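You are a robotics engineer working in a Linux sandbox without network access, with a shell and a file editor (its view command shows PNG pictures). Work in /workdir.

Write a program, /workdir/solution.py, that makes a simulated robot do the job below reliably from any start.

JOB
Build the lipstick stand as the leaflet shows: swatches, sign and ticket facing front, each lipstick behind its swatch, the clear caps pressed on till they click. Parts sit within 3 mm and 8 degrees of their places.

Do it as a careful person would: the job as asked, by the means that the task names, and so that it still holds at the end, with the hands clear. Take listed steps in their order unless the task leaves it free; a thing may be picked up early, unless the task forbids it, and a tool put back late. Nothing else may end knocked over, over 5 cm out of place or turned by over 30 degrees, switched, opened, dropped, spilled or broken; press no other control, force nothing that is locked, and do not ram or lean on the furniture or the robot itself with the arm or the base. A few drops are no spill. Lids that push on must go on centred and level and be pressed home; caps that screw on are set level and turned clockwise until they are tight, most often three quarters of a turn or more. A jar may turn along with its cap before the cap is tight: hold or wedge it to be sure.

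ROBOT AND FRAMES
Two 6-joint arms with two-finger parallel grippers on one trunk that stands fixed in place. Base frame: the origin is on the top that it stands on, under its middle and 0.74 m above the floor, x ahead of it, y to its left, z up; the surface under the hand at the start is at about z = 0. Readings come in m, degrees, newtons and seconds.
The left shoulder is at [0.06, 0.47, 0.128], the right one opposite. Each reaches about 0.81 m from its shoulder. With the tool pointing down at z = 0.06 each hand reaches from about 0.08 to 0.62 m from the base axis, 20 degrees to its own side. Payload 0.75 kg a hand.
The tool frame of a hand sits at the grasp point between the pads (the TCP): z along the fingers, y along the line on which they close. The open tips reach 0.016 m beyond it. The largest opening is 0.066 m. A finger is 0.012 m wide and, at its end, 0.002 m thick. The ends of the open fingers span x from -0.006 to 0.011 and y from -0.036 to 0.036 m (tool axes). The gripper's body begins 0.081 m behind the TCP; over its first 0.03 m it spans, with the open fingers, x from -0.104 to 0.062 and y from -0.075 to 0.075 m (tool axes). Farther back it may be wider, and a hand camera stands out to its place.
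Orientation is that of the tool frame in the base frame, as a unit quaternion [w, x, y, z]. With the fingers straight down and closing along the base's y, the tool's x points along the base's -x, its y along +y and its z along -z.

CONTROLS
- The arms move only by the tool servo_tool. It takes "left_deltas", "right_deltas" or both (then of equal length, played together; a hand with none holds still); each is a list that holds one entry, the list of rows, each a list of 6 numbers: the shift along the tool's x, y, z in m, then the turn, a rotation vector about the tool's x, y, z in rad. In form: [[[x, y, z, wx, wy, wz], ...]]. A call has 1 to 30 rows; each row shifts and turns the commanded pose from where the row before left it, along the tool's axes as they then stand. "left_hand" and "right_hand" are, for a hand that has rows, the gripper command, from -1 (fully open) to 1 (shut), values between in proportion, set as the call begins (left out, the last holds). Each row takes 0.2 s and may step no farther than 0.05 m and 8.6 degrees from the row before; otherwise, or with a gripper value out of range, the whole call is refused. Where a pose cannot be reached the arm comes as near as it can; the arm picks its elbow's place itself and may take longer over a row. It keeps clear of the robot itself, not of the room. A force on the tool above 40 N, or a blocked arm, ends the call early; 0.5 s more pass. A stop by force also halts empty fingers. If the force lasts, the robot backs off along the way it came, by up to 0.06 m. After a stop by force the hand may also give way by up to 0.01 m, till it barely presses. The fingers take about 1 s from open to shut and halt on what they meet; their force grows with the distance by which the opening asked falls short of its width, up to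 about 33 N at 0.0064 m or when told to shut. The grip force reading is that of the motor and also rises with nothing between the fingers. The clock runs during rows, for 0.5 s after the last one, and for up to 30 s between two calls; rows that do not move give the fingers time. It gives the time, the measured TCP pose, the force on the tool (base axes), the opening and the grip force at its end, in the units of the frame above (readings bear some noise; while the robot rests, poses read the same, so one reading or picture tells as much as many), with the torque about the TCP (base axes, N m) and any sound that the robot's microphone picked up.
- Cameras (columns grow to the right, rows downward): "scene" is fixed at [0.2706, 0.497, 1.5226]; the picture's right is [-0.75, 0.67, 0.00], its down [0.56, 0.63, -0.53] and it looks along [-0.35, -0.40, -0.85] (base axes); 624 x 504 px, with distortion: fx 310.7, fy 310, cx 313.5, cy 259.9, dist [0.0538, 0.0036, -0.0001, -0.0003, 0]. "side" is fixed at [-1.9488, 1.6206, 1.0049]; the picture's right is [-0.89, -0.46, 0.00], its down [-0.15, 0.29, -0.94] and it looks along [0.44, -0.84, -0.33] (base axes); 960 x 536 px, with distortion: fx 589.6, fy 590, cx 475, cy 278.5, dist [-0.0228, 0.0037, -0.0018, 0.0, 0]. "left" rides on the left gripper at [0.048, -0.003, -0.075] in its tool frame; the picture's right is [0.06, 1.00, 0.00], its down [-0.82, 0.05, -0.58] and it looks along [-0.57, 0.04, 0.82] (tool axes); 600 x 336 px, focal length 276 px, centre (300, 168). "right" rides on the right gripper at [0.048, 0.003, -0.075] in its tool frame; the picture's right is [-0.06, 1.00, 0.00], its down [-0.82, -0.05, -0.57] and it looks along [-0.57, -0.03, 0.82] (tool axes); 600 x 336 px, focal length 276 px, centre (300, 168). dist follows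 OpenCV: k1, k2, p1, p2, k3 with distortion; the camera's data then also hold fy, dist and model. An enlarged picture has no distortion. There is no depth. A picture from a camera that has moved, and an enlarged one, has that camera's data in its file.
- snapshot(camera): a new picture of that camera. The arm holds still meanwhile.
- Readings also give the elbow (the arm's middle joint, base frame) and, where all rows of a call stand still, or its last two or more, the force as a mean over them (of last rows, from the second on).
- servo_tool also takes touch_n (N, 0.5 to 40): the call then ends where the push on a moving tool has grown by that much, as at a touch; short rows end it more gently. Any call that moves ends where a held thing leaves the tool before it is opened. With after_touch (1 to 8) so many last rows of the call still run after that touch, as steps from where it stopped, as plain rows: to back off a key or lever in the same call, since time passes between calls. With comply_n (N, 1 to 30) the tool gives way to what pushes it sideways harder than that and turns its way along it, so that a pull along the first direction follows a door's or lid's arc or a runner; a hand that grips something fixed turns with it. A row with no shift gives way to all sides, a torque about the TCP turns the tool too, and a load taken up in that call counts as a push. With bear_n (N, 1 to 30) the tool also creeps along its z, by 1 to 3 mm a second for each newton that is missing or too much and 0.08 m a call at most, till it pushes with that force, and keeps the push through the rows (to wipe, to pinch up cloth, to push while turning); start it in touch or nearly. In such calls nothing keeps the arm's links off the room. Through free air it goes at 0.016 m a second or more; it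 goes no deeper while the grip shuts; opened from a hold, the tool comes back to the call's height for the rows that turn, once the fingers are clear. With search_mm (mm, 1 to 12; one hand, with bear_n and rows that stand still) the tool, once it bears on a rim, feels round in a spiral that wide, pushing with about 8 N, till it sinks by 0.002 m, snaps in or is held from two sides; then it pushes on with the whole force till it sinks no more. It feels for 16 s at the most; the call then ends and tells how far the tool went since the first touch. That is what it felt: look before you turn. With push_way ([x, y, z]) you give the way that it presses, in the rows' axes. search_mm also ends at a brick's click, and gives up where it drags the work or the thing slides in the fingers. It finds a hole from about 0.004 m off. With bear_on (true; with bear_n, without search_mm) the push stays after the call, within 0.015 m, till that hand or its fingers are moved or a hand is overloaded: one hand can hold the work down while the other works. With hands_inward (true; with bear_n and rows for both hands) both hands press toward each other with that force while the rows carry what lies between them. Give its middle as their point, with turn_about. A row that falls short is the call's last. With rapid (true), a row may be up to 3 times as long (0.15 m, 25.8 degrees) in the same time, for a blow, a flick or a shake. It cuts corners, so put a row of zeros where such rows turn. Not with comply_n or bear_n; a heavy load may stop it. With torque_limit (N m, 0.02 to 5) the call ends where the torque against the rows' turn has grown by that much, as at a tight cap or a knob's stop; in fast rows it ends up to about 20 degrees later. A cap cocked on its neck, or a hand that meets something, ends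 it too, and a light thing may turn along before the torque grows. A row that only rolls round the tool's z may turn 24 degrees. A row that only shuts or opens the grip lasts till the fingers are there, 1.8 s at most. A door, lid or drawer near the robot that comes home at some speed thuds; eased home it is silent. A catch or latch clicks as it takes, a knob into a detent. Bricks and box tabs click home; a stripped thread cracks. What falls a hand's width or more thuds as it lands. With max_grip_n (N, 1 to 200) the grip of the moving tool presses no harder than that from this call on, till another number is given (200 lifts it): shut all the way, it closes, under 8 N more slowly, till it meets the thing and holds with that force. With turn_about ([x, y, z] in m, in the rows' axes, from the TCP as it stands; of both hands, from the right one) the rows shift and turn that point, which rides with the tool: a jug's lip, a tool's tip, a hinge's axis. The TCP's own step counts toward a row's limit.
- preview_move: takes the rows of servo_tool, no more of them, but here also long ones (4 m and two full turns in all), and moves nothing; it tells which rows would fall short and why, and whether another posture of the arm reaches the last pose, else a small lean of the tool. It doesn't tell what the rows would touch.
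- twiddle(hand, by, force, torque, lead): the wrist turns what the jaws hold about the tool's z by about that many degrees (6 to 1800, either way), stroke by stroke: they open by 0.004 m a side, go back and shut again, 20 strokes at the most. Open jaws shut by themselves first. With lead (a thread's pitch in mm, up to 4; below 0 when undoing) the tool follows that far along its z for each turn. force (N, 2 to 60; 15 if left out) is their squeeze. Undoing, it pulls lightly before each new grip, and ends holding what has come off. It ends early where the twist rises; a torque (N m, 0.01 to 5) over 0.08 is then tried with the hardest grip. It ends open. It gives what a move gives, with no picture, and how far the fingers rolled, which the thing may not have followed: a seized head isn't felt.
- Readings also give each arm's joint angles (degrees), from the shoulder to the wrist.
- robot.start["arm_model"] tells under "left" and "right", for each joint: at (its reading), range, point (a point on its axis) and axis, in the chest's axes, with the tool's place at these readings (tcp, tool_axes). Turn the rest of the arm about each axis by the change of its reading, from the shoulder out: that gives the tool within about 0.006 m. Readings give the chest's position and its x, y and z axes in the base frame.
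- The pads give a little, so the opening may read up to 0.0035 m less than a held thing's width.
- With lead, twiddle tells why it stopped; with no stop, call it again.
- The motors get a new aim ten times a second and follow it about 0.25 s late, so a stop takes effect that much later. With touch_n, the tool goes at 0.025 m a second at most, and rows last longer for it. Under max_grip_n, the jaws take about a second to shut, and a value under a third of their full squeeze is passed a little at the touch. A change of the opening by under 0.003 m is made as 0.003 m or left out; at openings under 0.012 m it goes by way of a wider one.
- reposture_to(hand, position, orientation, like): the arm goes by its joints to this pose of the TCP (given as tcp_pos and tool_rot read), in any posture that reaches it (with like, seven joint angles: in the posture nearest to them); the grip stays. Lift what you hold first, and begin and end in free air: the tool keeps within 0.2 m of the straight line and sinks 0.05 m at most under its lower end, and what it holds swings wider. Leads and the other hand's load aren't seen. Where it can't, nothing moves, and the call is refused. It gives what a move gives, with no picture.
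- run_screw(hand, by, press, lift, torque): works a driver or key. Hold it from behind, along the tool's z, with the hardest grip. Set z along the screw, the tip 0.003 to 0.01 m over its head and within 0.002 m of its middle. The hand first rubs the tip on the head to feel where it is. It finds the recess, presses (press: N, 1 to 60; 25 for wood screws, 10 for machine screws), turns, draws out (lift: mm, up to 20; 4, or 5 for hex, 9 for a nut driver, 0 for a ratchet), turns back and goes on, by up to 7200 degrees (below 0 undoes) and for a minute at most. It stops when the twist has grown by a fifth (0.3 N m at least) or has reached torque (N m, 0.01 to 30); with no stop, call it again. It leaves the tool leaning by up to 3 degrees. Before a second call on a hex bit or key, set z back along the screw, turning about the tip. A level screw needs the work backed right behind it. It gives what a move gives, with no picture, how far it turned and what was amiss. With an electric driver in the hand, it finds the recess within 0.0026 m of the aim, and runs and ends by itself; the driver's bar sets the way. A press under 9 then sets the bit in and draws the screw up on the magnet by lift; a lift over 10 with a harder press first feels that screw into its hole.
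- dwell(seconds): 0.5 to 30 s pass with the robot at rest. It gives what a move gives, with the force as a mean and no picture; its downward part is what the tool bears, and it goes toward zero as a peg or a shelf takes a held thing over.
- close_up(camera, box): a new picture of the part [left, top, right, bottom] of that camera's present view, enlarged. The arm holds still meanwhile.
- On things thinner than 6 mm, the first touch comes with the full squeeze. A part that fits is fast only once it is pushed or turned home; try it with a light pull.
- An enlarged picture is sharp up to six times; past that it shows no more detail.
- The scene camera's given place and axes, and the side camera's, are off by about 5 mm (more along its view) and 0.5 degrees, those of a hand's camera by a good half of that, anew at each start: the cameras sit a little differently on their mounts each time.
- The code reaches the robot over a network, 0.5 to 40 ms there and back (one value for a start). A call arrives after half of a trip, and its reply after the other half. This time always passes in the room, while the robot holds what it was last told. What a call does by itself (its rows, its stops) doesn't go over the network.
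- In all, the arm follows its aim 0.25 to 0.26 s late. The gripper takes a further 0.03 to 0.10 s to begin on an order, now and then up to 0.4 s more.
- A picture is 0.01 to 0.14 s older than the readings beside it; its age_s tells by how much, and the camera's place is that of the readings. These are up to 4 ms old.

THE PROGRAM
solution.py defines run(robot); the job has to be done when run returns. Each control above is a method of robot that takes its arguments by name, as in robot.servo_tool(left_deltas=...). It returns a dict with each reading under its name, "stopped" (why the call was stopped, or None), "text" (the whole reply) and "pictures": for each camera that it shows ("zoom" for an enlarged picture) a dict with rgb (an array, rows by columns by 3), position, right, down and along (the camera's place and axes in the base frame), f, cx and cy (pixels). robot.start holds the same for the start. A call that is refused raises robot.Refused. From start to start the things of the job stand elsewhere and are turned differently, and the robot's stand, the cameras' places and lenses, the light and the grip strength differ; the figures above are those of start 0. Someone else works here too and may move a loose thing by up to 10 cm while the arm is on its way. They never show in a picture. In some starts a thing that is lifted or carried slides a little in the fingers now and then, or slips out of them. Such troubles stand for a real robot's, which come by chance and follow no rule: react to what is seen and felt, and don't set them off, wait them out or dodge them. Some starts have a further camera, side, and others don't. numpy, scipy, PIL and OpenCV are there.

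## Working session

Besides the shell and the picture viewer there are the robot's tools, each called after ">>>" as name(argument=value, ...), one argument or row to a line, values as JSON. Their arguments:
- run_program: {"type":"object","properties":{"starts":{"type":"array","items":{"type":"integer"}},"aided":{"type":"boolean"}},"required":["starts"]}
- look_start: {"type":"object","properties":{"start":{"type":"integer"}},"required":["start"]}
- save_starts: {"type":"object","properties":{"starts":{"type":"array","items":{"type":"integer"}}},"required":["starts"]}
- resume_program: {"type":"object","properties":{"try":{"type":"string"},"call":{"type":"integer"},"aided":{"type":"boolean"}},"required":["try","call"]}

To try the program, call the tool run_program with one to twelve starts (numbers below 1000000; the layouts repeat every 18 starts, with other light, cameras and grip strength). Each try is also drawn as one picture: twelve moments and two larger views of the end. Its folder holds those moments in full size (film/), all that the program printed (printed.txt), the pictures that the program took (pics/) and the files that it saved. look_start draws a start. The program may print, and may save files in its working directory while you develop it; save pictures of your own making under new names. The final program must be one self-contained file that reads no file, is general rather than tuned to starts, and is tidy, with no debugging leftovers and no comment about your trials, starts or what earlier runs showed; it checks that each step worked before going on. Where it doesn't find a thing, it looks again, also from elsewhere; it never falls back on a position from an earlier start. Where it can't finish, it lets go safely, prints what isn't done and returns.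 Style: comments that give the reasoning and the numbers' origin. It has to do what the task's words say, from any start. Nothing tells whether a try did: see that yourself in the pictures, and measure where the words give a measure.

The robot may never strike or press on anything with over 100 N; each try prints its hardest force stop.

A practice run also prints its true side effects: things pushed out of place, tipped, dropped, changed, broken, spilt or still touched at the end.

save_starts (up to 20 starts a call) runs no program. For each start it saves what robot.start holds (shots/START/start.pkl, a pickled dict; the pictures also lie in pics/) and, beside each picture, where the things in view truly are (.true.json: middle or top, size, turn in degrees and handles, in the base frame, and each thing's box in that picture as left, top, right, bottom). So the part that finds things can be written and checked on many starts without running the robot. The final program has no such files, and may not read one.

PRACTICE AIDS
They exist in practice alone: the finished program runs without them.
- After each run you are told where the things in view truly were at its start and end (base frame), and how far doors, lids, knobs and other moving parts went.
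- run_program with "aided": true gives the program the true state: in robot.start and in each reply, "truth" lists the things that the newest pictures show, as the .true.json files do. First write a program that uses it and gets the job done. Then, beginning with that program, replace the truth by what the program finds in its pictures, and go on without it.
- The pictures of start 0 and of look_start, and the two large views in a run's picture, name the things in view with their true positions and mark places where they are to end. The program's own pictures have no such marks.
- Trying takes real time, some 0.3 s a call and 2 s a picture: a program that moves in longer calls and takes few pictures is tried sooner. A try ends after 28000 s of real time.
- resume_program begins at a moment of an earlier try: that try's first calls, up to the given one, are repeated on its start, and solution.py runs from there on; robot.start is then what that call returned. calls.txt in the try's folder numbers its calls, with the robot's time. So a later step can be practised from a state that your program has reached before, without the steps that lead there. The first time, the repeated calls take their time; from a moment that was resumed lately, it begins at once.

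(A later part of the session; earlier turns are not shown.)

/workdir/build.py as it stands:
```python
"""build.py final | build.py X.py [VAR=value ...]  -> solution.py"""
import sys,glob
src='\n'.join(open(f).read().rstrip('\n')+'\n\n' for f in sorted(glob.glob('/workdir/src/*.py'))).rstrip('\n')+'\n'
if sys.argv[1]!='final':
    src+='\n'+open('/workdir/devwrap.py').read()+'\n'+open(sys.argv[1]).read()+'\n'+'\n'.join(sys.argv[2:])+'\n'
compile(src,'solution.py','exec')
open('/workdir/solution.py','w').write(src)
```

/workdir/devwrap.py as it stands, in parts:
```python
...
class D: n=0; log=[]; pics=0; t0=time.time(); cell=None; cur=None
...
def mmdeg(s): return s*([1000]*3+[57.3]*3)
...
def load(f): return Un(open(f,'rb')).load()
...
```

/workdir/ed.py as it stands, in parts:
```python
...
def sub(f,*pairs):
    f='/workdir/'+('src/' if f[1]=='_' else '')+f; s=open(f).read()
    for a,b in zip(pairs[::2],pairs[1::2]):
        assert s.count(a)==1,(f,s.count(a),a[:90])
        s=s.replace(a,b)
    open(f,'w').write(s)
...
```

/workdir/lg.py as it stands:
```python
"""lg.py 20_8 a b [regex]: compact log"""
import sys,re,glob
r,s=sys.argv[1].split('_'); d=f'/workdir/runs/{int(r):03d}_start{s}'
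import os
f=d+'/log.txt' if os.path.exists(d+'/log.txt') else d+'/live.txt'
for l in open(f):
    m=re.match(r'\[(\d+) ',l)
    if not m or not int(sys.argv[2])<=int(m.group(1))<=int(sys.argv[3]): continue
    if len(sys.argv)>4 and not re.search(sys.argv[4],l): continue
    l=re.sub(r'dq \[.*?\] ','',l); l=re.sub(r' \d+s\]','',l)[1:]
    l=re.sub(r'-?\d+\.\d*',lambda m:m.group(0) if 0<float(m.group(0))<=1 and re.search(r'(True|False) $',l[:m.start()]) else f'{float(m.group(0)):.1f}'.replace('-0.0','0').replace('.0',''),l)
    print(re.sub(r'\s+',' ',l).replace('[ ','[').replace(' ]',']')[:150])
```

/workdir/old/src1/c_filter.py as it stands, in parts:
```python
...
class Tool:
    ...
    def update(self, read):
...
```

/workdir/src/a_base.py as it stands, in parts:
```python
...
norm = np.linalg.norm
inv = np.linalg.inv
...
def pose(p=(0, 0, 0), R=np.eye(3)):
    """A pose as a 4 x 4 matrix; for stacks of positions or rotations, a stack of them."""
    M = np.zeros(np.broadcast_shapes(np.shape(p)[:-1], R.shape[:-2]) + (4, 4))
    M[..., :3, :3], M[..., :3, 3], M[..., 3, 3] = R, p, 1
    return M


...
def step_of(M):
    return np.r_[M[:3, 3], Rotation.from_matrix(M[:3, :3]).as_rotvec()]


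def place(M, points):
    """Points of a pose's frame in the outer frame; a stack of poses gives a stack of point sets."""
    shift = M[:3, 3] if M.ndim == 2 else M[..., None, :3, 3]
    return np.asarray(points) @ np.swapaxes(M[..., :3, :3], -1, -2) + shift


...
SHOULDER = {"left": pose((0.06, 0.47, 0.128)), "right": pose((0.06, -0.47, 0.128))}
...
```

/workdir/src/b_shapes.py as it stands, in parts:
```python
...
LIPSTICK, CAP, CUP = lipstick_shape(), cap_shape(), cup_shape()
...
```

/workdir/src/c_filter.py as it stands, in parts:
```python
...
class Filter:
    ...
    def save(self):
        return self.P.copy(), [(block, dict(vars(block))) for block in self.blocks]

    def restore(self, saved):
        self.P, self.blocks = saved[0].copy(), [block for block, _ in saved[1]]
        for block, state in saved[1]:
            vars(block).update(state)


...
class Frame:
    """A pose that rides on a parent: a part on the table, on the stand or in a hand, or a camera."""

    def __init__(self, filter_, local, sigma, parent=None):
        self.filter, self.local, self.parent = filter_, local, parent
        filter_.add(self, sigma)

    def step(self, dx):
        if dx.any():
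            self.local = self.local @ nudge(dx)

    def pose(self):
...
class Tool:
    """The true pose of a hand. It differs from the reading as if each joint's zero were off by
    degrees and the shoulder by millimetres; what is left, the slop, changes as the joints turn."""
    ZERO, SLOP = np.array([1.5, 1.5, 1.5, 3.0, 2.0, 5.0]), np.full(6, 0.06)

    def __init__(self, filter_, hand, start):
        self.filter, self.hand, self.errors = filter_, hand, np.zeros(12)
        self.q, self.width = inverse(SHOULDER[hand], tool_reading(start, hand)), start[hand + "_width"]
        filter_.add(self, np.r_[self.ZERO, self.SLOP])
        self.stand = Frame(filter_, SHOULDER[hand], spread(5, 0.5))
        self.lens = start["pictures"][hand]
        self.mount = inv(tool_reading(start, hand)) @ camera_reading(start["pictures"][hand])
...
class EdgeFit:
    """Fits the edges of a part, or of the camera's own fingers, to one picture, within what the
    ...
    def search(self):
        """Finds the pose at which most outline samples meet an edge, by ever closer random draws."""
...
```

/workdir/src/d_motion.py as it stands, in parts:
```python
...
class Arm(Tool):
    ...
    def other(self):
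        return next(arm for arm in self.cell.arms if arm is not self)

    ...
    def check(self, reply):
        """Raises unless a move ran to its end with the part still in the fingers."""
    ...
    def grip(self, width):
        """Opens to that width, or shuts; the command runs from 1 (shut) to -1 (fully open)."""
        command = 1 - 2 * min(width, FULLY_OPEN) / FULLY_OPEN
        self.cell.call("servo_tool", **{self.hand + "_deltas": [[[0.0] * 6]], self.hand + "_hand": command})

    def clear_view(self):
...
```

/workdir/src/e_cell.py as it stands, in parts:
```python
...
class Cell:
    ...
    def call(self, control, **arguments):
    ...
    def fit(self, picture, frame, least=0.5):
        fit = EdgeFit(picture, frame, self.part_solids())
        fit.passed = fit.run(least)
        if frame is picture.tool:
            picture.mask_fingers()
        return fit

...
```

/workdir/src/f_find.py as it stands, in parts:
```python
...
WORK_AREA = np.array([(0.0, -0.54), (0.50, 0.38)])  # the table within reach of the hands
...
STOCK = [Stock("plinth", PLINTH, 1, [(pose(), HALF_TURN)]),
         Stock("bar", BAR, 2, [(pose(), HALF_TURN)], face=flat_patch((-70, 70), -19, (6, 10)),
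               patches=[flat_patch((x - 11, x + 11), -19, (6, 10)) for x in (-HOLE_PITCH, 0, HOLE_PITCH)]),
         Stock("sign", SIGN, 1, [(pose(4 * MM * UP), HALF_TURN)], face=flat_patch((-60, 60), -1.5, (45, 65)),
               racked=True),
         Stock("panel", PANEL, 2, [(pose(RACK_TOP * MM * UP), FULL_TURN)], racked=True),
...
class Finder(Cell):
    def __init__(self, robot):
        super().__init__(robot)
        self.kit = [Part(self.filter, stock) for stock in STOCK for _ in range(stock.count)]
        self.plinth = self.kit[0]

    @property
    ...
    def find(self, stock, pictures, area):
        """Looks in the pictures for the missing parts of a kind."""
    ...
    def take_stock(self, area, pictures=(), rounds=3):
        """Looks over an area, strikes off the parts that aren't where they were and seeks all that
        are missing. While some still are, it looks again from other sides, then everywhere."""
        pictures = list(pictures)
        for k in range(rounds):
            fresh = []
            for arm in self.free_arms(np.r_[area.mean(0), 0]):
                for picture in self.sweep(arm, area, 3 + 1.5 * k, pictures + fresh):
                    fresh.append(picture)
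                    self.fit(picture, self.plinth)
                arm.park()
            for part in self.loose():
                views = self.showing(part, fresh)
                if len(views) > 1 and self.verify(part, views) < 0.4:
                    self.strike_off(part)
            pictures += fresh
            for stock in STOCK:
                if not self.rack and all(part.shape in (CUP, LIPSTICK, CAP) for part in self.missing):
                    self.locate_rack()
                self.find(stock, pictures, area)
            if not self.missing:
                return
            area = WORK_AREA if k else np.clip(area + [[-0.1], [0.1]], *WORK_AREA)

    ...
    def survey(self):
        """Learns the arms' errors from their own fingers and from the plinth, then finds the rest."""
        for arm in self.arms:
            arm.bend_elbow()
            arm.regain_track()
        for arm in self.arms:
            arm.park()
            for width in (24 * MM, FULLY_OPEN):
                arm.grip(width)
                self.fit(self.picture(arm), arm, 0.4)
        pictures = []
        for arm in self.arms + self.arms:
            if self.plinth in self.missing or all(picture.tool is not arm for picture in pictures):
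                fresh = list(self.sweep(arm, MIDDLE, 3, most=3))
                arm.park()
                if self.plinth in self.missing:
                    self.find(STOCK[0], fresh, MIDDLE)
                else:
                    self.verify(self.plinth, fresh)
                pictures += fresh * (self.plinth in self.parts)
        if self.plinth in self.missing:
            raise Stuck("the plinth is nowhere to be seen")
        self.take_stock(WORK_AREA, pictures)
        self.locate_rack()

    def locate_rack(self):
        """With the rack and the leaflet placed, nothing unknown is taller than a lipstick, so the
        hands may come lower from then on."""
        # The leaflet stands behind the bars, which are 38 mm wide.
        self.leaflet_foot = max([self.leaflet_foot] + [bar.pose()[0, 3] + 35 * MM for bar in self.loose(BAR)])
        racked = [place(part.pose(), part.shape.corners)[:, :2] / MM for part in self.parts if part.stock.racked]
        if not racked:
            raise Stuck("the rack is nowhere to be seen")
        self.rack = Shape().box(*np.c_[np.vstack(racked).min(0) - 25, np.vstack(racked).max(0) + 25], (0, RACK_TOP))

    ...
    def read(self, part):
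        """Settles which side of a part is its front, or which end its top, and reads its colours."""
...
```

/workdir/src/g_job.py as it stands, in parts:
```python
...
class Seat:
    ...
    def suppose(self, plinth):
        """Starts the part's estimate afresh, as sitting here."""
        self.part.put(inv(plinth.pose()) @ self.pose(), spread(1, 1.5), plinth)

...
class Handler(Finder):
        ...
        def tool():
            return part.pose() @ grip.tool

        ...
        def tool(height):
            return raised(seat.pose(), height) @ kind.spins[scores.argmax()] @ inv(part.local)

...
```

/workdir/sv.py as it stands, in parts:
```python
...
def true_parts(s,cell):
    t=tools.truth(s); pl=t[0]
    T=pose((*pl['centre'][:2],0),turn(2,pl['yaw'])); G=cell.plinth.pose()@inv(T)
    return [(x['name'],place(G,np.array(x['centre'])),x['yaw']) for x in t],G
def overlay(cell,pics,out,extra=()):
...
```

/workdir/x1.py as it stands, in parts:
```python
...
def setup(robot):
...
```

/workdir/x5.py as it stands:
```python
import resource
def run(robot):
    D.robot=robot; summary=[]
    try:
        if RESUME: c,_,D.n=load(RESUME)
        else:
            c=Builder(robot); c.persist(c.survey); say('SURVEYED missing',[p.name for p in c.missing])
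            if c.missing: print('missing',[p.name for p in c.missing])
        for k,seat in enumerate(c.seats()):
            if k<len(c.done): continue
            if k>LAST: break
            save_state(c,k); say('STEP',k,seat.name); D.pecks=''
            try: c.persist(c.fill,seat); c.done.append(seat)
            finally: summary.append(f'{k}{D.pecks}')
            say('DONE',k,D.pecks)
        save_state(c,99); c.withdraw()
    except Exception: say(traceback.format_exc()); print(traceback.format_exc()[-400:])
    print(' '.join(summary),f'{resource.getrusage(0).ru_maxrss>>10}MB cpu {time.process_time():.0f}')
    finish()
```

View /workdir/tmp/m.png

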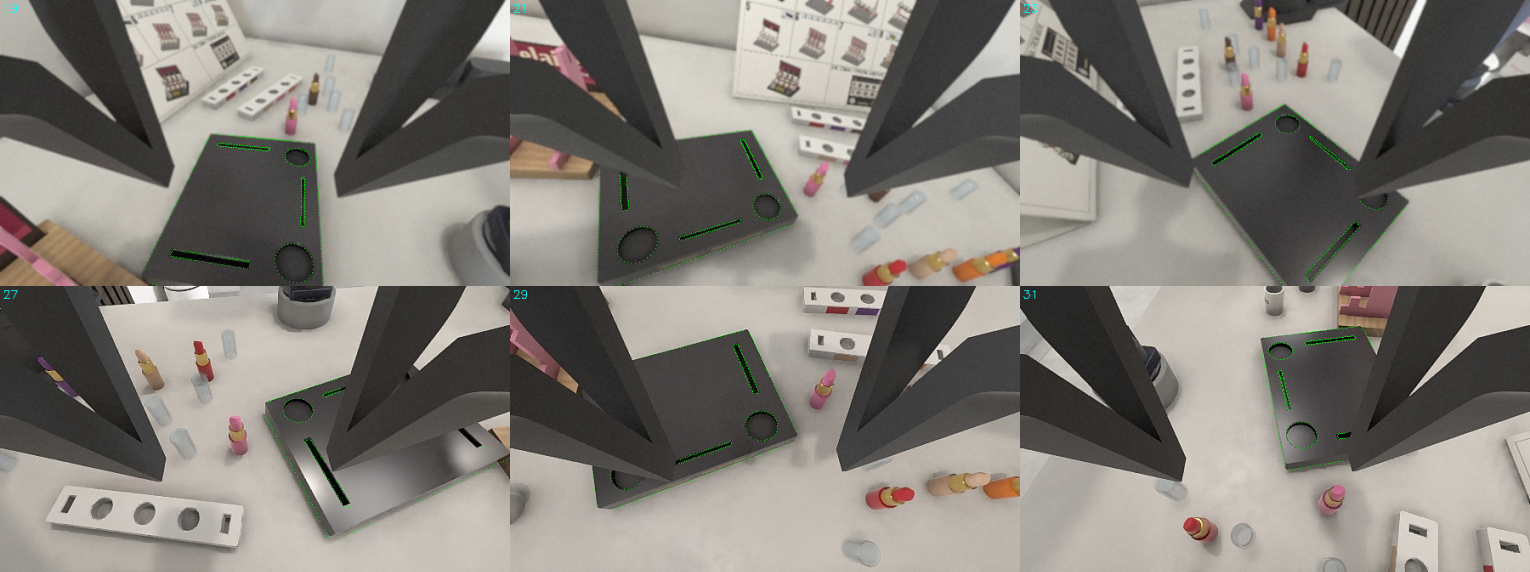

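```bash
cd /workdir && cat > t.py <<'EOF'
from sv import *
d='runs/041_start76'
def get(n0,ns):
    cell,_=load(d+f'/p{n0:04d}.pkl'); pics=[]
    for n in ns:
        c,p=load(f'{d}/p{n:04d}.pkl'); p.tool=next(a for a in cell.arms if a.hand==p.tool.hand); p.n=n; p.fixed_solids=[(None,s,M) for _,s,M in p.fixed_solids]; pics.append(p)
    return cell,pics
for order in itertools.permutations((27,29,31)):
    cell,pics=get(31,order+(36,38,40,46))
    out=[]
    for k,p in enumerate(pics):
        f=cell.fit(p,cell.plinth); out.append(f'{p.n}:{f.support:.2f}/z{norm(f.z):.1f}')
        if order==(27,29,31) and k==0: overlay(cell,[p],'tmp/a.png')
        if order==(29,31,27) and k==2: overlay(cell,[p],'tmp/b.png')
    a=cell.arms[1]; print(*out); print('    ',a.errors[:6], mmdeg(step_of(inv(a.mount)@a.camera.local)), mmdeg(step_of(inv(SHOULDER[a.hand])@a.stand.local)))
a,b=(cv2.imread(f'tmp/{x}.png')[60:403,300:720] for x in 'ab')
cv2.imwrite('tmp/m.png',cv2.resize(np.hstack([a,b]),None,fx=1.7,fy=1.7,interpolation=cv2.INTER_CUBIC))
EOF
python t.py
```

```text
27:0.75/z1.4 29:1.00/z4.9 31:0.88/z2.3 36:0.16/z1.7 38:0.35/z0.2 40:0.30/z1.1 46:0.25/z3.0
     [-0.21 -0.33  0.62 -0.24  1.24 -2.39] [-3.16 -2.76  6.94 -0.4  -0.33  0.07] [-0.57  2.28 -3.86  1.04  1.92 -0.02]
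27:0.75/z1.4 31:0.81/z3.9 29:1.00/z4.3 36:0.19/z2.7 38:0.42/z0.4 40:0.34/z1.3 46:0.26/z2.5
     [-0.36 -0.63  0.74 -0.35  1.37 -2.51] [-3.01 -2.64  6.91 -0.32 -0.42  0.07] [-1.35  3.1  -5.46  1.09  1.96 -0.04]
29:0.95/z1.3 27:0.77/z1.4 31:0.89/z0.9 36:0.94/z3.8 38:1.00/z1.5 40:0.88/z2.2 46:0.92/z1.4
     [-0.95  0.36 -0.67  2.07  1.74 -2.92] [-3.68 -2.06  6.96  0.07 -0.02  0.09] [ 1.69 -1.16 -0.32 -0.15 -0.15 -0.1 ]
29:0.95/z1.3 31:0.87/z1.0 27:0.78/z1.8 36:0.94/z4.1 38:0.94/z1.4 40:0.88/z2.0 46:0.93/z1.6
     [-1.05  0.41 -0.74  2.05  1.79 -2.9 ] [-3.68 -2.05  6.96  0.07 -0.02  0.09] [ 0.12 -1.28 -0.39 -0.12 -0.14 -0.11]
31:0.81/z1.2 27:0.76/z1.2 29:1.00/z1.3 36:0.94/z4.2 38:0.94/z1.4 40:0.88/z1.7 46:0.94/z1.4
     [-0.95  0.41 -0.62  2.05  1.63 -2.94] [-3.66 -2.1   6.95  0.04 -0.03  0.09] [ 0.21 -0.62  0.15 -0.14 -0.16 -0.1 ]
31:0.81/z1.2 29:1.00/z1.0 27:0.76/z1.7 36:0.94/z3.9 38:0.94/z1.3 40:0.87/z1.7 46:0.93/z1.4
     [-1.12  0.43 -0.59  2.05  1.6  -2.95] [-3.64 -2.12  6.95  0.03 -0.04  0.08] [-0.44 -1.25  0.51 -0.15 -0.14 -0.12]
```

View /workdir/tmp/m.png

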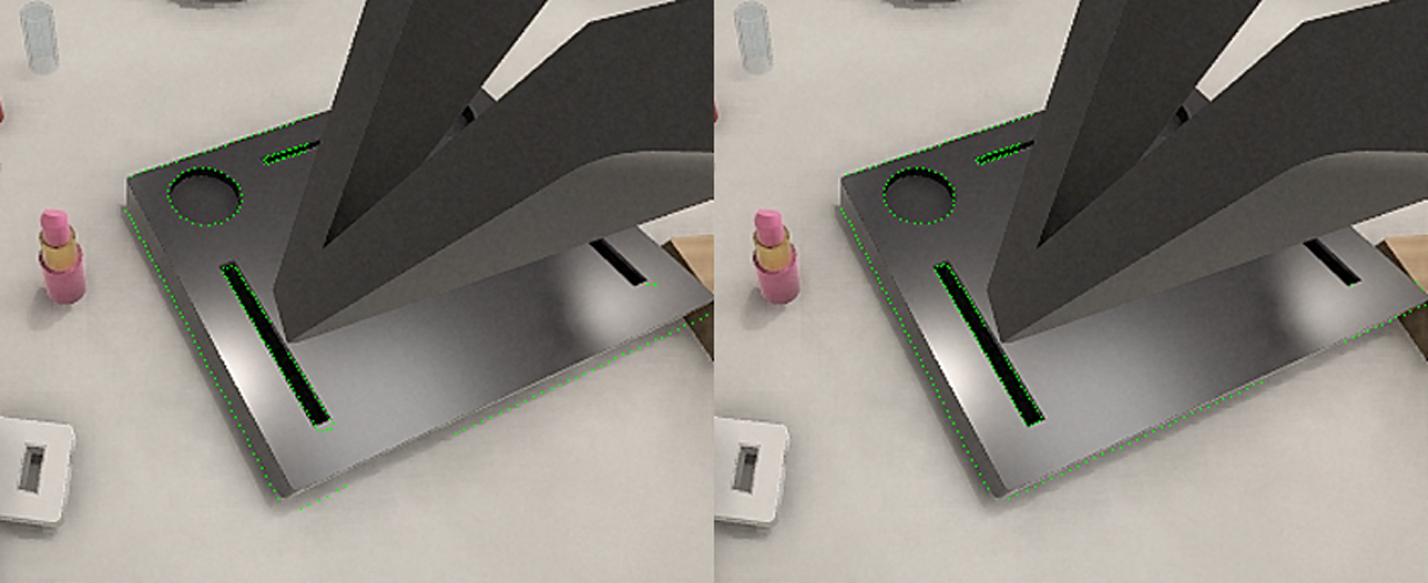

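```bash
cd /workdir; cat > t.py <<'EOF'
import glob,re
for d in sorted(glob.glob('runs/03[3-9]*')+glob.glob('runs/041*')):
    try: L=open(d+'/log.txt').read()
    except: continue
    if 'try_at bar' not in L: continue
    S=L[:L.index('try_at bar')]
    n=int(re.findall(r'\[(\d+) ',S)[-1])
    f=[(int(a),float(s),float(z),int(k)) for a,s,k,z in re.findall(r'\[(\d+) .*fit plinth \w+ ([\d.]+) n=(\d+) z=([\d.]+)',S) if int(a)<n]
    bad=[f'{s:.2f}/z{z}/n{k}' for a,s,z,k in f if z>3.2 or s<.7 and k>60]
    bars=re.findall(r'try_at bar True .*?lean 0 (\[.*?\])',L)[:2]
    if bad or any(float(b[1:-1].split()[0])<.85 for b in bars): print(d[5:],len(f),*bad,*bars)
EOF
python t.py
```

```text
033_start0 12 0.64/z0.7/n66 [0.91] [0.95]
033_start13 10 0.69/z1.1/n418 [0.96] [0.97]
033_start5 12 0.67/z0.9/n208 [0.97] [0.96]
036_start45 13 0.62/z0.2/n112 [0.92] [0.91]
036_start49 10 0.68/z1.6/n416 [0.93] [0.96]
036_start57 14 0.56/z0.7/n62 [0.93] [0.96]
037_start129 12 0.67/z0.5/n154 [0.95] [0.94]
037_start165 13 0.67/z0.3/n63 0.65/z1.0/n284 [0.95] [0.98]
037_start51 11 0.49/z0.9/n136 [0.94] [0.96]
037_start53 13 0.58/z1.2/n113 [0.92] [0.94]
039_start183 11 0.66/z0.4/n167 [0.95] [0.97]
039_start61 20 0.94/z5.0/n221 0.90/z5.7/n372 0.52/z1.3/n363 0.39/z1.2/n510 0.19/z0.9/n150 0.33/z3.3/n470 0.39/z1.2/n510 0.33/z3.3/n470 0.19/z0.9/n150 0.54/z0.6/n362 [0.64 0.55 0.62 0.65] [0.68 0.65 0.52 0.68]
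039_start63 13 0.67/z0.5/n510 [0.93] [0.92]
039_start65 11 0.49/z0.3/n73 [0.93] [0.97]
041_start56 11 0.68/z3.1/n415 0.70/z4.9/n381 0.98/z4.2/n129 [0.93] [0.95]
041_start76 19 1.00/z4.9/n321 0.15/z1.5/n153 0.56/z3.0/n61 0.92/z4.0/n206 0.06/z0.5/n144 0.29/z0.6/n66 [0.52 0.55 0.67 0.53] [0.55 0.56 0.65 0.64]
041_start77 13 0.98/z3.8/n361 0.64/z2.0/n494 0.89/z6.7/n311 0.32/z1.5/n264 0.63/z0.8/n497 0.32/z1.3/n269 0.89/z7.3/n312 [0.76 0.81 0.86 0.76] [0.81 0.6  0.79 0.82]
041_start80 12 0.99/z3.8/n369 0.97/z3.7/n402 0.96/z5.8/n510 [0.95] [0.93]
041_start81 13 0.66/z1.0/n185 0.69/z0.6/n510 [0.95] [0.96]
```

```bash
cd /workdir && python - <<'EOF'
s=open('c1.py').read()
s=s.replace("ref,_,_=load(sorted(glob.glob(d+'/state_*.pkl'))[0])","end=int(re.search(r'\\[(\\d+) .*SURVEYED',open(d+'/log.txt').read()).group(1)); ref,_=load(f'{d}/p{min(n for n in ns if n>end):04d}.pkl')").replace('Pool(4)','Pool(2)')
open('c1.py','w').write(s)
EOF
time python c1.py
```

```text
041_start76 now 0.668
   sup 0.763 z2  27.7 n13 q 0.770 t 0.4
   sup 0.826 z2  61.7 n12 q 0.779 t 0.3
   sup 0.848 z2  77.5 n14 q 0.783 t 0.3
   sup 0.856 z2  49.1 n14 q 0.859 t 0.3
   sup 0.869 z2  35.3 n14 q 0.863 t 0.4
   sup 0.877 z2  46.6 n15 q 0.822 t 0.4
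   sup 0.878 z2  48.5 n14 q 0.861 t 0.4
   sup 0.886 z2  65.1 n15 q 0.855 t 0.3
041_start77 now 0.869
   sup 0.660 z2  47.5 n7 q 0.759 t 0.3
   sup 0.871 z2  20.4 n9 q 0.887 t 0.2
   sup 0.872 z2  16.2 n8 q 0.924 t 0.3
   sup 0.873 z2  14.5 n8 q 0.927 t 0.3
   sup 0.894 z2  17.1 n9 q 0.926 t 0.3
   sup 0.895 z2  14.8 n9 q 0.926 t 0.2
   sup 0.896 z2  14.4 n9 q 0.919 t 0.2
   sup 0.896 z2  27.5 n10 q 0.883 t 0.2
039_start61 now 0.730
   sup 0.736 z2  90.3 n11 q 0.757 t 0.3
   sup 0.891 z2  32.7 n13 q 0.896 t 0.3
   sup 0.892 z2  33.3 n13 q 0.895 t 0.3
   sup 0.906 z2  76.9 n13 q 0.884 t 0.3
   sup 0.918 z2  52.9 n13 q 0.896 t 0.3
   sup 0.919 z2  28.8 n13 q 0.897 t 0.3
   sup 0.919 z2  48.1 n13 q 0.887 t 0.3
   sup 0.920 z2  31.8 n13 q 0.898 t 0.3
041_start56 now 0.857
   sup 0.647 z2  99.9 n9 q 0.544 t 0.3
   sup 0.733 z2  41.6 n11 q 0.584 t 0.3
   sup 0.798 z2  60.1 n11 q 0.851 t 0.3
   sup 0.828 z2  48.6 n11 q 0.850 t 0.3
   sup 0.831 z2  31.1 n12 q 0.848 t 0.3
   sup 0.831 z2  47.7 n11 q 0.811 t 0.3
   sup 0.848 z2  19.3 n12 q 0.903 t 0.3
   sup 0.849 z2  17.5 n12 q 0.896 t 0.3
041_start80 now 0.918
   sup 0.808 z2  35.2 n10 q 0.851 t 0.3
   sup 0.931 z2  47.2 n11 q 0.914 t 0.3
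   sup 0.970 z2  17.3 n13 q 0.930 t 0.3
   sup 0.970 z2  19.1 n13 q 0.932 t 0.3
   sup 0.970 z2  19.7 n13 q 0.930 t 0.3
   sup 0.972 z2  13.4 n13 q 0.931 t 0.3
   sup 0.976 z2  78.9 n13 q 0.927 t 0.3
   sup 0.977 z2  77.3 n13 q 0.930 t 0.3
041_start94 now 0.946
   sup 0.856 z2  73.4 n13 q 0.895 t 0.3
   sup 0.904 z2  75.3 n15 q 0.857 t 0.3
   sup 0.937 z2  37.9 n15 q 0.944 t 0.3
   sup 0.937 z2  40.0 n15 q 0.943 t 0.3
   sup 0.938 z2  41.6 n15 q 0.945 t 0.3
   sup 0.938 z2  51.6 n15 q 0.944 t 0.3
   sup 0.939 z2  59.3 n15 q 0.944 t 0.3
   sup 0.942 z2  53.2 n14 q 0.944 t 0.3
real	0m31.970s
user	0m58.748s
sys	0m0.352s
```

```bash
cd /workdir && cat > c2.py <<'EOF'
from c1 import *
def job(d):
  try:
    cell,pics,rel,rewind=setup(d); M=cell.plinth.pose(); rng=np.random.default_rng(1)
    q0=quality(cell,pics,rel); res=[]
    w=np.array([EdgeFit(p,cell.plinth).weight for p in pics])
    def once():
        fits=[cell.fit(pics[k],cell.plinth) for k in np.argsort(-w*rng.uniform(size=len(w)))]
        sup=np.average([f.support for f in fits],weights=[f.weight for f in fits]); z=np.sum([f.z@f.z for f in fits])
        return sup-z/1000,sup,z,cell.filter.save()
    for k in range(12):
        rewind(); cell.suppose(cell.plinth,M); P0=cell.filter.P.copy(); res.append(once())
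    best=max(res,key=lambda r:r[0]); cell.filter.restore(best[3]); q1=quality(cell,pics,rel)
    k=16; A,B=P0/(1-1/k),k*cell.filter.P; s=np.sqrt(np.diag(P0))+1e-9; S=np.outer(s,s)
    cell.filter.P=A@(np.linalg.pinv((A+B)/S)/S)@B; r=once(); q2=quality(cell,pics,rel)
    return f'{d[5:]:13} now {q0:.3f} best {q1:.3f} (sup {best[1]:.3f} z2 {best[2]:.0f}; good {sum(x[0]>best[0]-.02 for x in res)}) polished {q2:.3f} (sup {r[1]:.3f} z2 {r[2]:.0f})',q0,q1,q2
  except Exception as e: return f'{d} {e!r}',0,0,0
if __name__=='__main__':
    ds=[d for d in sorted(glob.glob('runs/03[679]*')+glob.glob('runs/041*'))]
    with mp.Pool(2) as P: R=P.map(job,ds)
    for r in R:
        if max(r[1:])-min(r[1:])>.008 or min(r[1:])<.88: print(r[0])
    print(np.mean([r[1:] for r in R],0).round(4).tolist())
EOF
time python c2.py
```

```text
036_start47   now 0.907 best 0.894 (sup 0.906 z2 24; good 6) polished 0.899 (sup 0.901 z2 8)
036_start48   now 0.926 best 0.931 (sup 0.905 z2 31; good 10) polished 0.935 (sup 0.907 z2 9)
037_start129  now 0.923 best 0.915 (sup 0.892 z2 29; good 7) polished 0.912 (sup 0.897 z2 12)
037_start53   now 0.894 best 0.875 (sup 0.911 z2 33; good 7) polished 0.873 (sup 0.916 z2 22)
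039_start61   now 0.730 best 0.895 (sup 0.923 z2 26; good 9) polished 0.897 (sup 0.923 z2 12)
039_start66   now 0.900 best 0.893 (sup 0.931 z2 39; good 8) polished 0.892 (sup 0.925 z2 16)
041_start56   now 0.857 best 0.897 (sup 0.873 z2 15; good 5) polished 0.896 (sup 0.857 z2 7)
041_start76   now 0.668 best 0.868 (sup 0.885 z2 36; good 9) polished 0.867 (sup 0.893 z2 14)
041_start77   now 0.869 best 0.925 (sup 0.910 z2 14; good 5) polished 0.926 (sup 0.927 z2 4)
041_start80   now 0.918 best 0.931 (sup 0.973 z2 13; good 11) polished 0.931 (sup 0.972 z2 9)
[0.9087, 0.9189, 0.9192]
real	2m16.469s
user	4m23.068s
sys	0m2.389s
```

```bash
cd /workdir && cat ed.py && cat > t.py <<'EOF'
from ed import *
sub('c_filter.py','''        return self.P.copy(), [(block, dict(vars(block))) for block in self.blocks]

    def restore(self, saved):
        self.P, self.blocks = saved[0].copy(), [block for block, _ in saved[1]]
        for block, state in saved[1]:
            vars(block).update(state)
''','''        return self.P.copy(), [{name: getattr(block, name) for name in block.ESTIMATE} for block in self.blocks]

    def restore(self, saved):
        self.P = saved[0].copy()
        for block, estimate in zip(self.blocks, saved[1]):
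            vars(block).update(estimate)
''','''on the stand or in a hand, or a camera."""
''','''on the stand or in a hand, or a camera."""
    ESTIMATE = ("local", "parent")
''','''    ZERO, SLOP = np''','''    ESTIMATE = ("errors",)
    ZERO, SLOP = np''')
sub('f_find.py','''        self.plinth = self.kit[0]
''','''        self.plinth, self.uncalibrated = self.kit[0], self.filter.save()
''','''            pictures += fresh
            for stock in STOCK:
''','''            pictures += fresh
            if self.parts == [self.plinth]:
                self.calibrate(pictures)
            for stock in STOCK:
''','''        pictures = []
        for arm in self.arms + self.arms:
''','''        pictures, self.uncalibrated = [], self.filter.save()
        for arm in self.arms + self.arms:
''','''    def locate_rack(self):
''','''    def calibrate(self, pictures):
        """Learns the arms' errors afresh from all pictures of the plinth. An arm's first fit is free
        enough to lock on to a shadow's edge, which strains all later ones for good. So many orders
        are tried; a sound one strains each fit by about 1.5 standard deviations, a false one by 4."""
        M, results = self.plinth.pose(), []
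        weights = np.array([EdgeFit(picture, self.plinth).weight + 1 for picture in pictures])
        for _ in range(16):
            self.filter.restore(self.uncalibrated)
            self.suppose(self.plinth, M)
            fits = [self.fit(pictures[k], self.plinth) for k in np.argsort(-self.rng.uniform(0, weights))]
            support, strain = np.average([fit.support for fit in fits], weights=weights), norm([fit.z for fit in fits])
            results.append((support - strain ** 2 / 1000, self.filter.save()))
        self.filter.restore(max(results, key=lambda result: result[0])[1])

    def locate_rack(self):
''')
EOF
python t.py && awk 'length>120' src/*.py; python build.py x5.py SAVE_PICS=True MAX_TROUBLE=3 && cat > c3.py <<'EOF'
from c1 import *
def job(d):
    cell,pics,rel,rewind=setup(d); s=cell.filter.save(); rewind(); cell.uncalibrated=cell.filter.save(); cell.filter.restore(s)
    cell.rack=None; cell.calibrate(pics); cell.look_closer=lambda *a:None; D.log=[]
    for stock in STOCK:
        if not cell.rack and all(p.shape in (CUP,LIPSTICK,CAP) for p in cell.missing): cell.locate_rack()
        cell.find(stock,pics,WORK_AREA)
    tp,G=true_parts(int(d.split('start')[1])%18,cell); off=[]
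    for p in cell.parts[1:]:
        m=place(p.pose(),np.mean(p.shape.bounds,0))
        c=[x for n,x,_ in tp] if p.shape is not CAP else [place(cell.plinth.pose()@M,np.mean(CAP.bounds,0)) for q,M in rel if q.shape is CAP]
        off.append((round(min(norm((x-m)[:2]) for x in c)*1000,1).item(),p.name))
    return f'{d[5:]:13} missing {[p.name for p in cell.missing]} worst {sorted(off)[-2:]}'
if __name__=='__main__':
    with mp.Pool(2) as P:
        for r in P.imap(job,['runs/'+x for x in ('041_start76','041_start77','039_start61','041_start56','041_start80','041_start94','037_start53','036_start47','039_start58','037_start165')]): print(r)
EOF
time python c3.py
```

```text
import sys
def sub(f,*pairs):
    f='/workdir/'+('src/' if f[1]=='_' else '')+f; s=open(f).read()
    for a,b in zip(pairs[::2],pairs[1::2]):
        assert s.count(a)==1,(f,s.count(a),a[:90])
        s=s.replace(a,b)
    open(f,'w').write(s)
def between(f,start,end,new):
    f='/workdir/'+('src/' if f[1]=='_' else '')+f; s=open(f).read()
    assert s.count(start)==1,(f,s.count(start),start)
    i=s.index(start); j=s.index(end,i+1) if end else len(s)
    open(f,'w').write(s[:i]+new+s[j:])
[0] LYING cap [ 151.38 -384.14]
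041_start76   missing ['cup'] worst [(209.4, 'cap'), (328.7, 'cap')]
041_start77   missing [] worst [(4.0, 'cap'), (5.0, 'cap')]
039_start61   missing [] worst [(3.6, 'cap'), (5.3, 'cap')]
041_start56   missing [] worst [(1.9, 'cap'), (2.4, 'cap')]
041_start80   missing [] worst [(1.7, 'ticket'), (48.7, 'sign')]
041_start94   missing [] worst [(3.0, 'lipstick'), (3.3, 'lipstick')]
037_start53   missing [] worst [(2.9, 'sign'), (3.0, 'lipstick')]
036_start47   missing [] worst [(1.4, 'lipstick'), (1.8, 'bar')]
039_start58   missing [] worst [(2.7, 'ticket'), (3.0, 'lipstick')]
037_start165  missing [] worst [(70.0, 'sign'), (75.7, 'cap')]
real	3m12.809s
user	5m51.986s
sys	0m1.040s
```

```bash
cd /workdir && grep -n "SURVEYED\|TROUBLE\|STEP" runs/041_start76/log.txt | cut -c1-110 | head; n=$(grep -o "^\[[0-9]* .*SURVEYED" runs/041_start76/log.txt | grep -o "[0-9]*" | head -1); python lg.py 41_76 $n $((n+60)) '^(?!.*try_at)' | cut -c1-140 | head -70
```

```text
492:[176 612s] SURVEYED missing ['bar', 'cap', 'cap', 'cap', 'cap', 'cap']
493:[176 612s] STEP 0 right panel
531:[204 699s] TROUBLE right panel the panel isn't where it was
933:[328 1085s] TROUBLE right panel the panel isn't where it was
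1903:[636 2106s] TROUBLE right panel the panel doesn't go into its place
1982:[718 2223s] STEP 1 left panel
2363:[812 2642s] TROUBLE left panel the left panel is nowhere to be seen
2720:[910 3044s] TROUBLE left panel the left panel is nowhere to be seen
3101:[996 3372s] TROUBLE left panel the left panel is nowhere to be seen
3448:    if D.troubles[key]>MAX_TROUBLE: raise RuntimeError('dev abort')
176 SURVEYED missing ['bar', 'cap', 'cap', 'cap', 'cap', 'cap'] 
176 STEP 0 right panel 
176 read panel [] -90->-90 
176 read panel [] -90->-90 
177 choose panel [347.4 203.2 18.5] left toolz [0.3 0 -1] toolx [-1 0 -0.3] w=26 spin 0 t=20.1 
178 grip left 44 -> 44 0 
179 follow_chain left 14 mm [-0.2 -0.7 1.6] F [-5.1, 3.4, -1.3] w=44 
180 track left f=712 panel True 0.93 n=190 z=1.2 [0 0.5 -0.1 0.1 0 0] 
181 slide left 4 mm [-0.8 0.8 0] F [0.8, -0.9, 4.4] w=44 
181 settle left 0 calls [-0.7 0.7 -0.1 -0.7 0.7 0.1] 
182 track left f=551 panel True 0.96 n=207 z=1.1 [0.3 -0.1 -0.1 0 0 -0.1] 
183 slide left 5 mm [-1 1.4 -1] F [-1.6, 1.3, 2.3] w=44 
185 settle left 2 calls [-0.4 0.3 -1.3 -0.4 0.4 -1.3] 
186 grip left 0 -> 25 25.8 
187 slide left 8 mm [-0.7 1.1 -0.9] F [1, -0.1, -4.9] w=25 
188 follow_chain left 22 mm [-0.2 -2 -3.2] F [-7, 13.1, -5.4] w=25 
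189 slide left 1 mm [0.4 1 -1.1] F [11.5, -16.3, 2.3] w=25 
190 track left f=276 plinth True 0.80 n=20 z=0.6 [-0.1 -0.2 0.2 0 0 0] 
190 track left f=276 panel True 0.95 n=188 z=0.5 [-0.1 -0.3 0.1 -0.1 0.2 -0.1] 
190 best_views 83 doubt 0.5 t=0.6 
191 follow_chain right 15 mm [-1.5 -0.5 0.7] F [-1.1, 1.8, 2] w=65.6 
192 track right f=495 plinth True 0.69 n=187 z=5.1 [-4.3 -10.1 0.1 -0.1 0.1 0.6] 
192 track right f=495 panel True 0.99 n=180 z=3.6 [-7 -5.3 -4.7 0.2 0.9 0.6] 
192 best_views 73 doubt 0.6 t=0.5 
193 follow_chain right 20 mm [2 0.1 -1.8] F [-5.9, -5.3, -1.2] w=65.6 
194 track right f=571 plinth True 0.68 n=209 z=4.3 [7.2 3.5 -1.6 -0.1 -0.1 0.8] 
194 track right f=571 panel True 0.99 n=194 z=3.3 [1.7 -3 -3.1 -0.3 -0.8 0.1] 
194 best_views 75 doubt 0.7 t=0.5 
194 route right False t=1.2 [21.9 25.6 98.4 193.4] 
194 route right False t=1.1 [21.9 28.6 98.4 179.5] 
196 follow_chain right 33 mm [0.5 -0.9 0] F [0, -7.5, -1.3] w=65.6 
197 track right f=517 plinth True 0.78 n=85 z=4.7 [-7.5 6.2 1.2 0.1 0.2 -1.1] 
197 track right f=517 panel False 0.42 n=118 z=0.9 [0 0 0 0 0 0] 
198 follow_chain left 21 mm [-0.2 2.5 -0.2] F [7.7, -6.2, 2.2] w=25 
199 track left f=472 panel True 0.88 n=169 z=3.6 [4.1 5.5 6.5 0.1 0.5 -0.1] 
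200 slide left 8 mm [-0.1 0.1 1.2] F [0.9, 0.1, 2.7] w=25 
201 slide left 4 mm [-0.5 0.6 1.1] F [1.9, -0.1, 5.2] w=25 
203 grip left 36 -> 36 0 
204 slide left 7 mm [-1 -1.4 -0.1] F [0.5, -1, -4.2] w=36 
204 TROUBLE right panel the panel isn't where it was 
204 strike_off panel [347.5 203.2 18.5] 
205 grip left 66 -> 66 0.1 
206 follow_chain left 9 mm [0.3 -0.5 0.2] F [-7.4, 5.6, -4.6] w=66 
207 fit plinth True 0.78 n=236 z=3.8 
208 follow_chain left 21 mm [-0.3 -0.7 -0.2] F [3.2, -5, 0.6] w=66 
209 fit plinth True 0.83 n=476 z=2.1 
211 follow_chain left 26 mm [-1.2 -0.1 0.4] F [-7.1, 7.1, -3] w=66 
212 fit plinth True 0.80 n=219 z=2.6 
214 follow_chain left 22 mm [0.9 1.1 -0.1] F [8.7, -3, 0] w=66 
215 fit plinth True 0.80 n=201 z=0.8 
216 follow_chain left 9 mm [-0.2 -1.3 1.2] F [7.7, -3.8, 1.9] w=66 
217 fit plinth True 0.94 n=503 z=0.9 
218 follow_chain left 13 mm [-1.8 0.3 -1.4] F [6.6, -0.9, 2] w=66 
219 follow_chain right 29 mm [1.6 0.5 1.4] F [6.7, 0.2, 4.4] w=65.6 
219 fit plinth True 0.94 n=504 z=0.8 
219 fit plinth True 0.91 n=473 z=0.9 
219 fit plinth True 0.81 n=220 z=1.9 
219 fit plinth True 0.77 n=234 z=0.6 
219 fit plinth True 0.79 n=201 z=0.6 
219 fit sign True 0.92 n=66 z=0.7 
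219 fit sign False 0.42 n=26 z=0.8 
219 fit panel True 0.96 n=220 z=3.9 
219 fit panel True 0.79 n=184 z=1.1 
219 fit panel True 0.97 n=224 z=0.7 
219 fit panel True 0.97 n=62 z=0.4 
219 fit panel True 0.83 n=188 z=0.7 
219 fit ticket True 0.97 n=60 z=0.5 
219 fit ticket True 0.73 n=37 z=0.4 
219 fit cup True 0.92 n=106 z=1.1 
219 fit cup True 0.82 n=106 z=1 
```

```bash
cd /workdir && n=$(grep -o "^\[[0-9]* .*STEP 4" runs/041_start79/log.txt | grep -o "[0-9]*" | head -1); python lg.py 41_79 $n $((n+130)) '^(?!.*(fit |follow_chain|try_at.*False))' | cut -c1-140 | head -60
```

```text
245 track right f=345 panel True 0.97 n=101 z=0.7 [0 -0.4 -0.2 0 0 0.1] 
245 track right f=345 panel False 0 n=0 z=0 [0 0 0 0 0 0] 
245 track right f=345 bar True 0.94 n=170 z=2.2 [1.8 0 -0.4 -0.5 -0.2 -0.1] 
245 seat error bar 0.7 3.7 1.1 
245 DONE 3 +H 
245 STEP 4 sign 
245 read sign [] -90->-90 
246 choose sign [439 231.5 4.5] left toolz [0.3 0 -1] toolx [-1 0 -0.3] w=3 spin 0 t=0.8 
247 grip left 21 -> 20.8 0.1 
249 track left f=385 sign True 0.93 n=74 z=0.1 [0 0 0 0 0 0] 
250 slide left 4 mm [0 0.8 0.2] F [0.9, 0.4, 3.7] w=20.8 
250 settle left 0 calls [0.1 0.8 0.2 0.1 0.8 0.2] 
251 track left f=333 sign True 1.00 n=74 z=1.9 [-0.8 -0.2 -1.1 -0.1 0.1 0] 
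252 slide left 5 mm [-0.3 0.7 0.5] F [1.2, -0.1, 3.5] w=20.8 
253 settle left 1 calls [-0.1 0.5 0 -0.1 0.5 0] 
254 grip left 0 -> 1.9 32.8 
255 slide left 8 mm [-0.2 0 0.7] F [0.2, -0.5, -6.3] w=3.1 
256 STOP stopped in row 1 (left hand): the held thing left the tool; the commanded pose is now the measured one 
256 grip right 66 -> 66 0 
258 TROUBLE sign the sign slipped out of the fingers 
260 grip left 12.9 -> 13 0.1 
261 slide left 7 mm [3.4 0.5 -9.8] F [-5.9, 10.3, -5.5] w=13 
261 seat error sign 3.1 41.6 1.1 
261 best_views 150 doubt 3.5 t=1.4 
263 track right f=276 panel True 0.80 n=15 z=0.1 [0 0.1 0 0 0 0] 
263 track right f=276 panel True 0.95 n=44 z=1 [0.6 0.5 -0.2 -0.1 0.1 0.1] 
263 track right f=276 sign False 0.31 n=240 z=1.5 [0 0 0 0 0 0] 
263 best_views 150 doubt 4 t=0.8 
266 track left f=449 panel True 0.99 n=84 z=1 [0.6 -0.3 0.1 0.1 0.1 -0.1] 
266 track left f=449 panel False 0 n=0 z=0 [0 0 0 0 0 0] 
266 track left f=449 sign False 0.18 n=120 z=0.9 [0 0 0 0 0 0] 
266 best_views 47 doubt 4.5 t=0.3 
269 track right f=276 panel True 1.00 n=33 z=0.7 [-0.2 0.4 0.4 0 0.1 0] 
269 track right f=276 panel False 0 n=0 z=0 [0 0 0 0 0 0] 
269 track right f=276 sign False 0.19 n=166 z=1.2 [0 0 0 0 0 0] 
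269 best_views 151 doubt 4.9 t=1.9 
271 track left f=386 panel True 1.00 n=55 z=0.6 [-0.6 -0.4 -0.1 0 0 0.2] 
271 track left f=386 panel True 0.78 n=55 z=0.8 [-0.2 0.1 -0.5 -0.1 -0.1 0.1] 
271 track left f=386 sign True 0.58 n=144 z=5.2 [-4.1 -6.8 -0.8 4.9 5.6 -2.5] 
271 seat error sign 11.4 7.7 7.5 
272 choose sign [296.6 -22.3 100.9] right toolz [-0.3 0 -1] toolx [1 0 -0.3] w=3 spin 0 t=0.8 
273 grip right 21 -> 21.1 0 
276 track right f=379 sign False 0.31 n=70 z=1.5 [0 0 0 0 0 0] 
276 TROUBLE sign the sign isn't where it was 
276 strike_off sign [296.6 -22.3 100.9] 
277 grip right 66 -> 65.7 0 
292 grip left 66 -> 65.4 0.1 
299 best_views 151 doubt 7.7 t=0.4 
301 best_views 151 doubt 8.2 t=0.5 
303 best_views 82 doubt 8.8 t=0.4 
336 best_views 151 doubt 8 t=0.4 
338 try_at sign True [453.7 244.2] -97 lean 0 [0.8 0.6 0.6 0.9] 9 closer 0.7 n=268 
338 read sign [] -90->-90 
339 choose sign [440.7 247.4 10.2] left toolz [0.5 0 -0.9] toolx [-0.9 0 -0.5] w=3 spin 0 t=0.6 
340 grip left 21 -> 20.8 0 
342 track left f=421 sign True 0.89 n=76 z=0.2 [0 0.1 0 0 0 0] 
343 slide left 4 mm [-0.4 -0.3 0.5] F [1.6, -0.7, 3.3] w=20.8 
343 settle left 0 calls [-0.3 -0.3 0.6 -0.3 -0.3 0.6] 
344 track left f=362 sign True 1.00 n=78 z=0.8 [0.1 0.2 0.3 0 0 0] 
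345 slide left 5 mm [0.7 -1.5 1.1] F [1.4, -0.5, 4.1] w=20.8 
```

```bash
cd /workdir && cat > t.py <<'EOF'
from ed import *
sub('d_motion.py','''        self.cell.call("servo_tool", **{self.hand + "_deltas": [[[0.0] * 6]], self.hand + "_hand": command})
''','''        reply = self.cell.call("servo_tool", **{self.hand + "_deltas": [[[0.0] * 6]], self.hand + "_hand": command})
        if reply["stopped"]:  # a part that slips out of either hand stops whichever call comes next
            (self.other if self.other.held else self).check(reply)
''')
EOF
python t.py && awk 'length>120' src/*.py; python build.py x5.py SAVE_PICS=True MAX_TROUBLE=4 && cp -r src old/src_ctx11b
```

```text
(no output)
```

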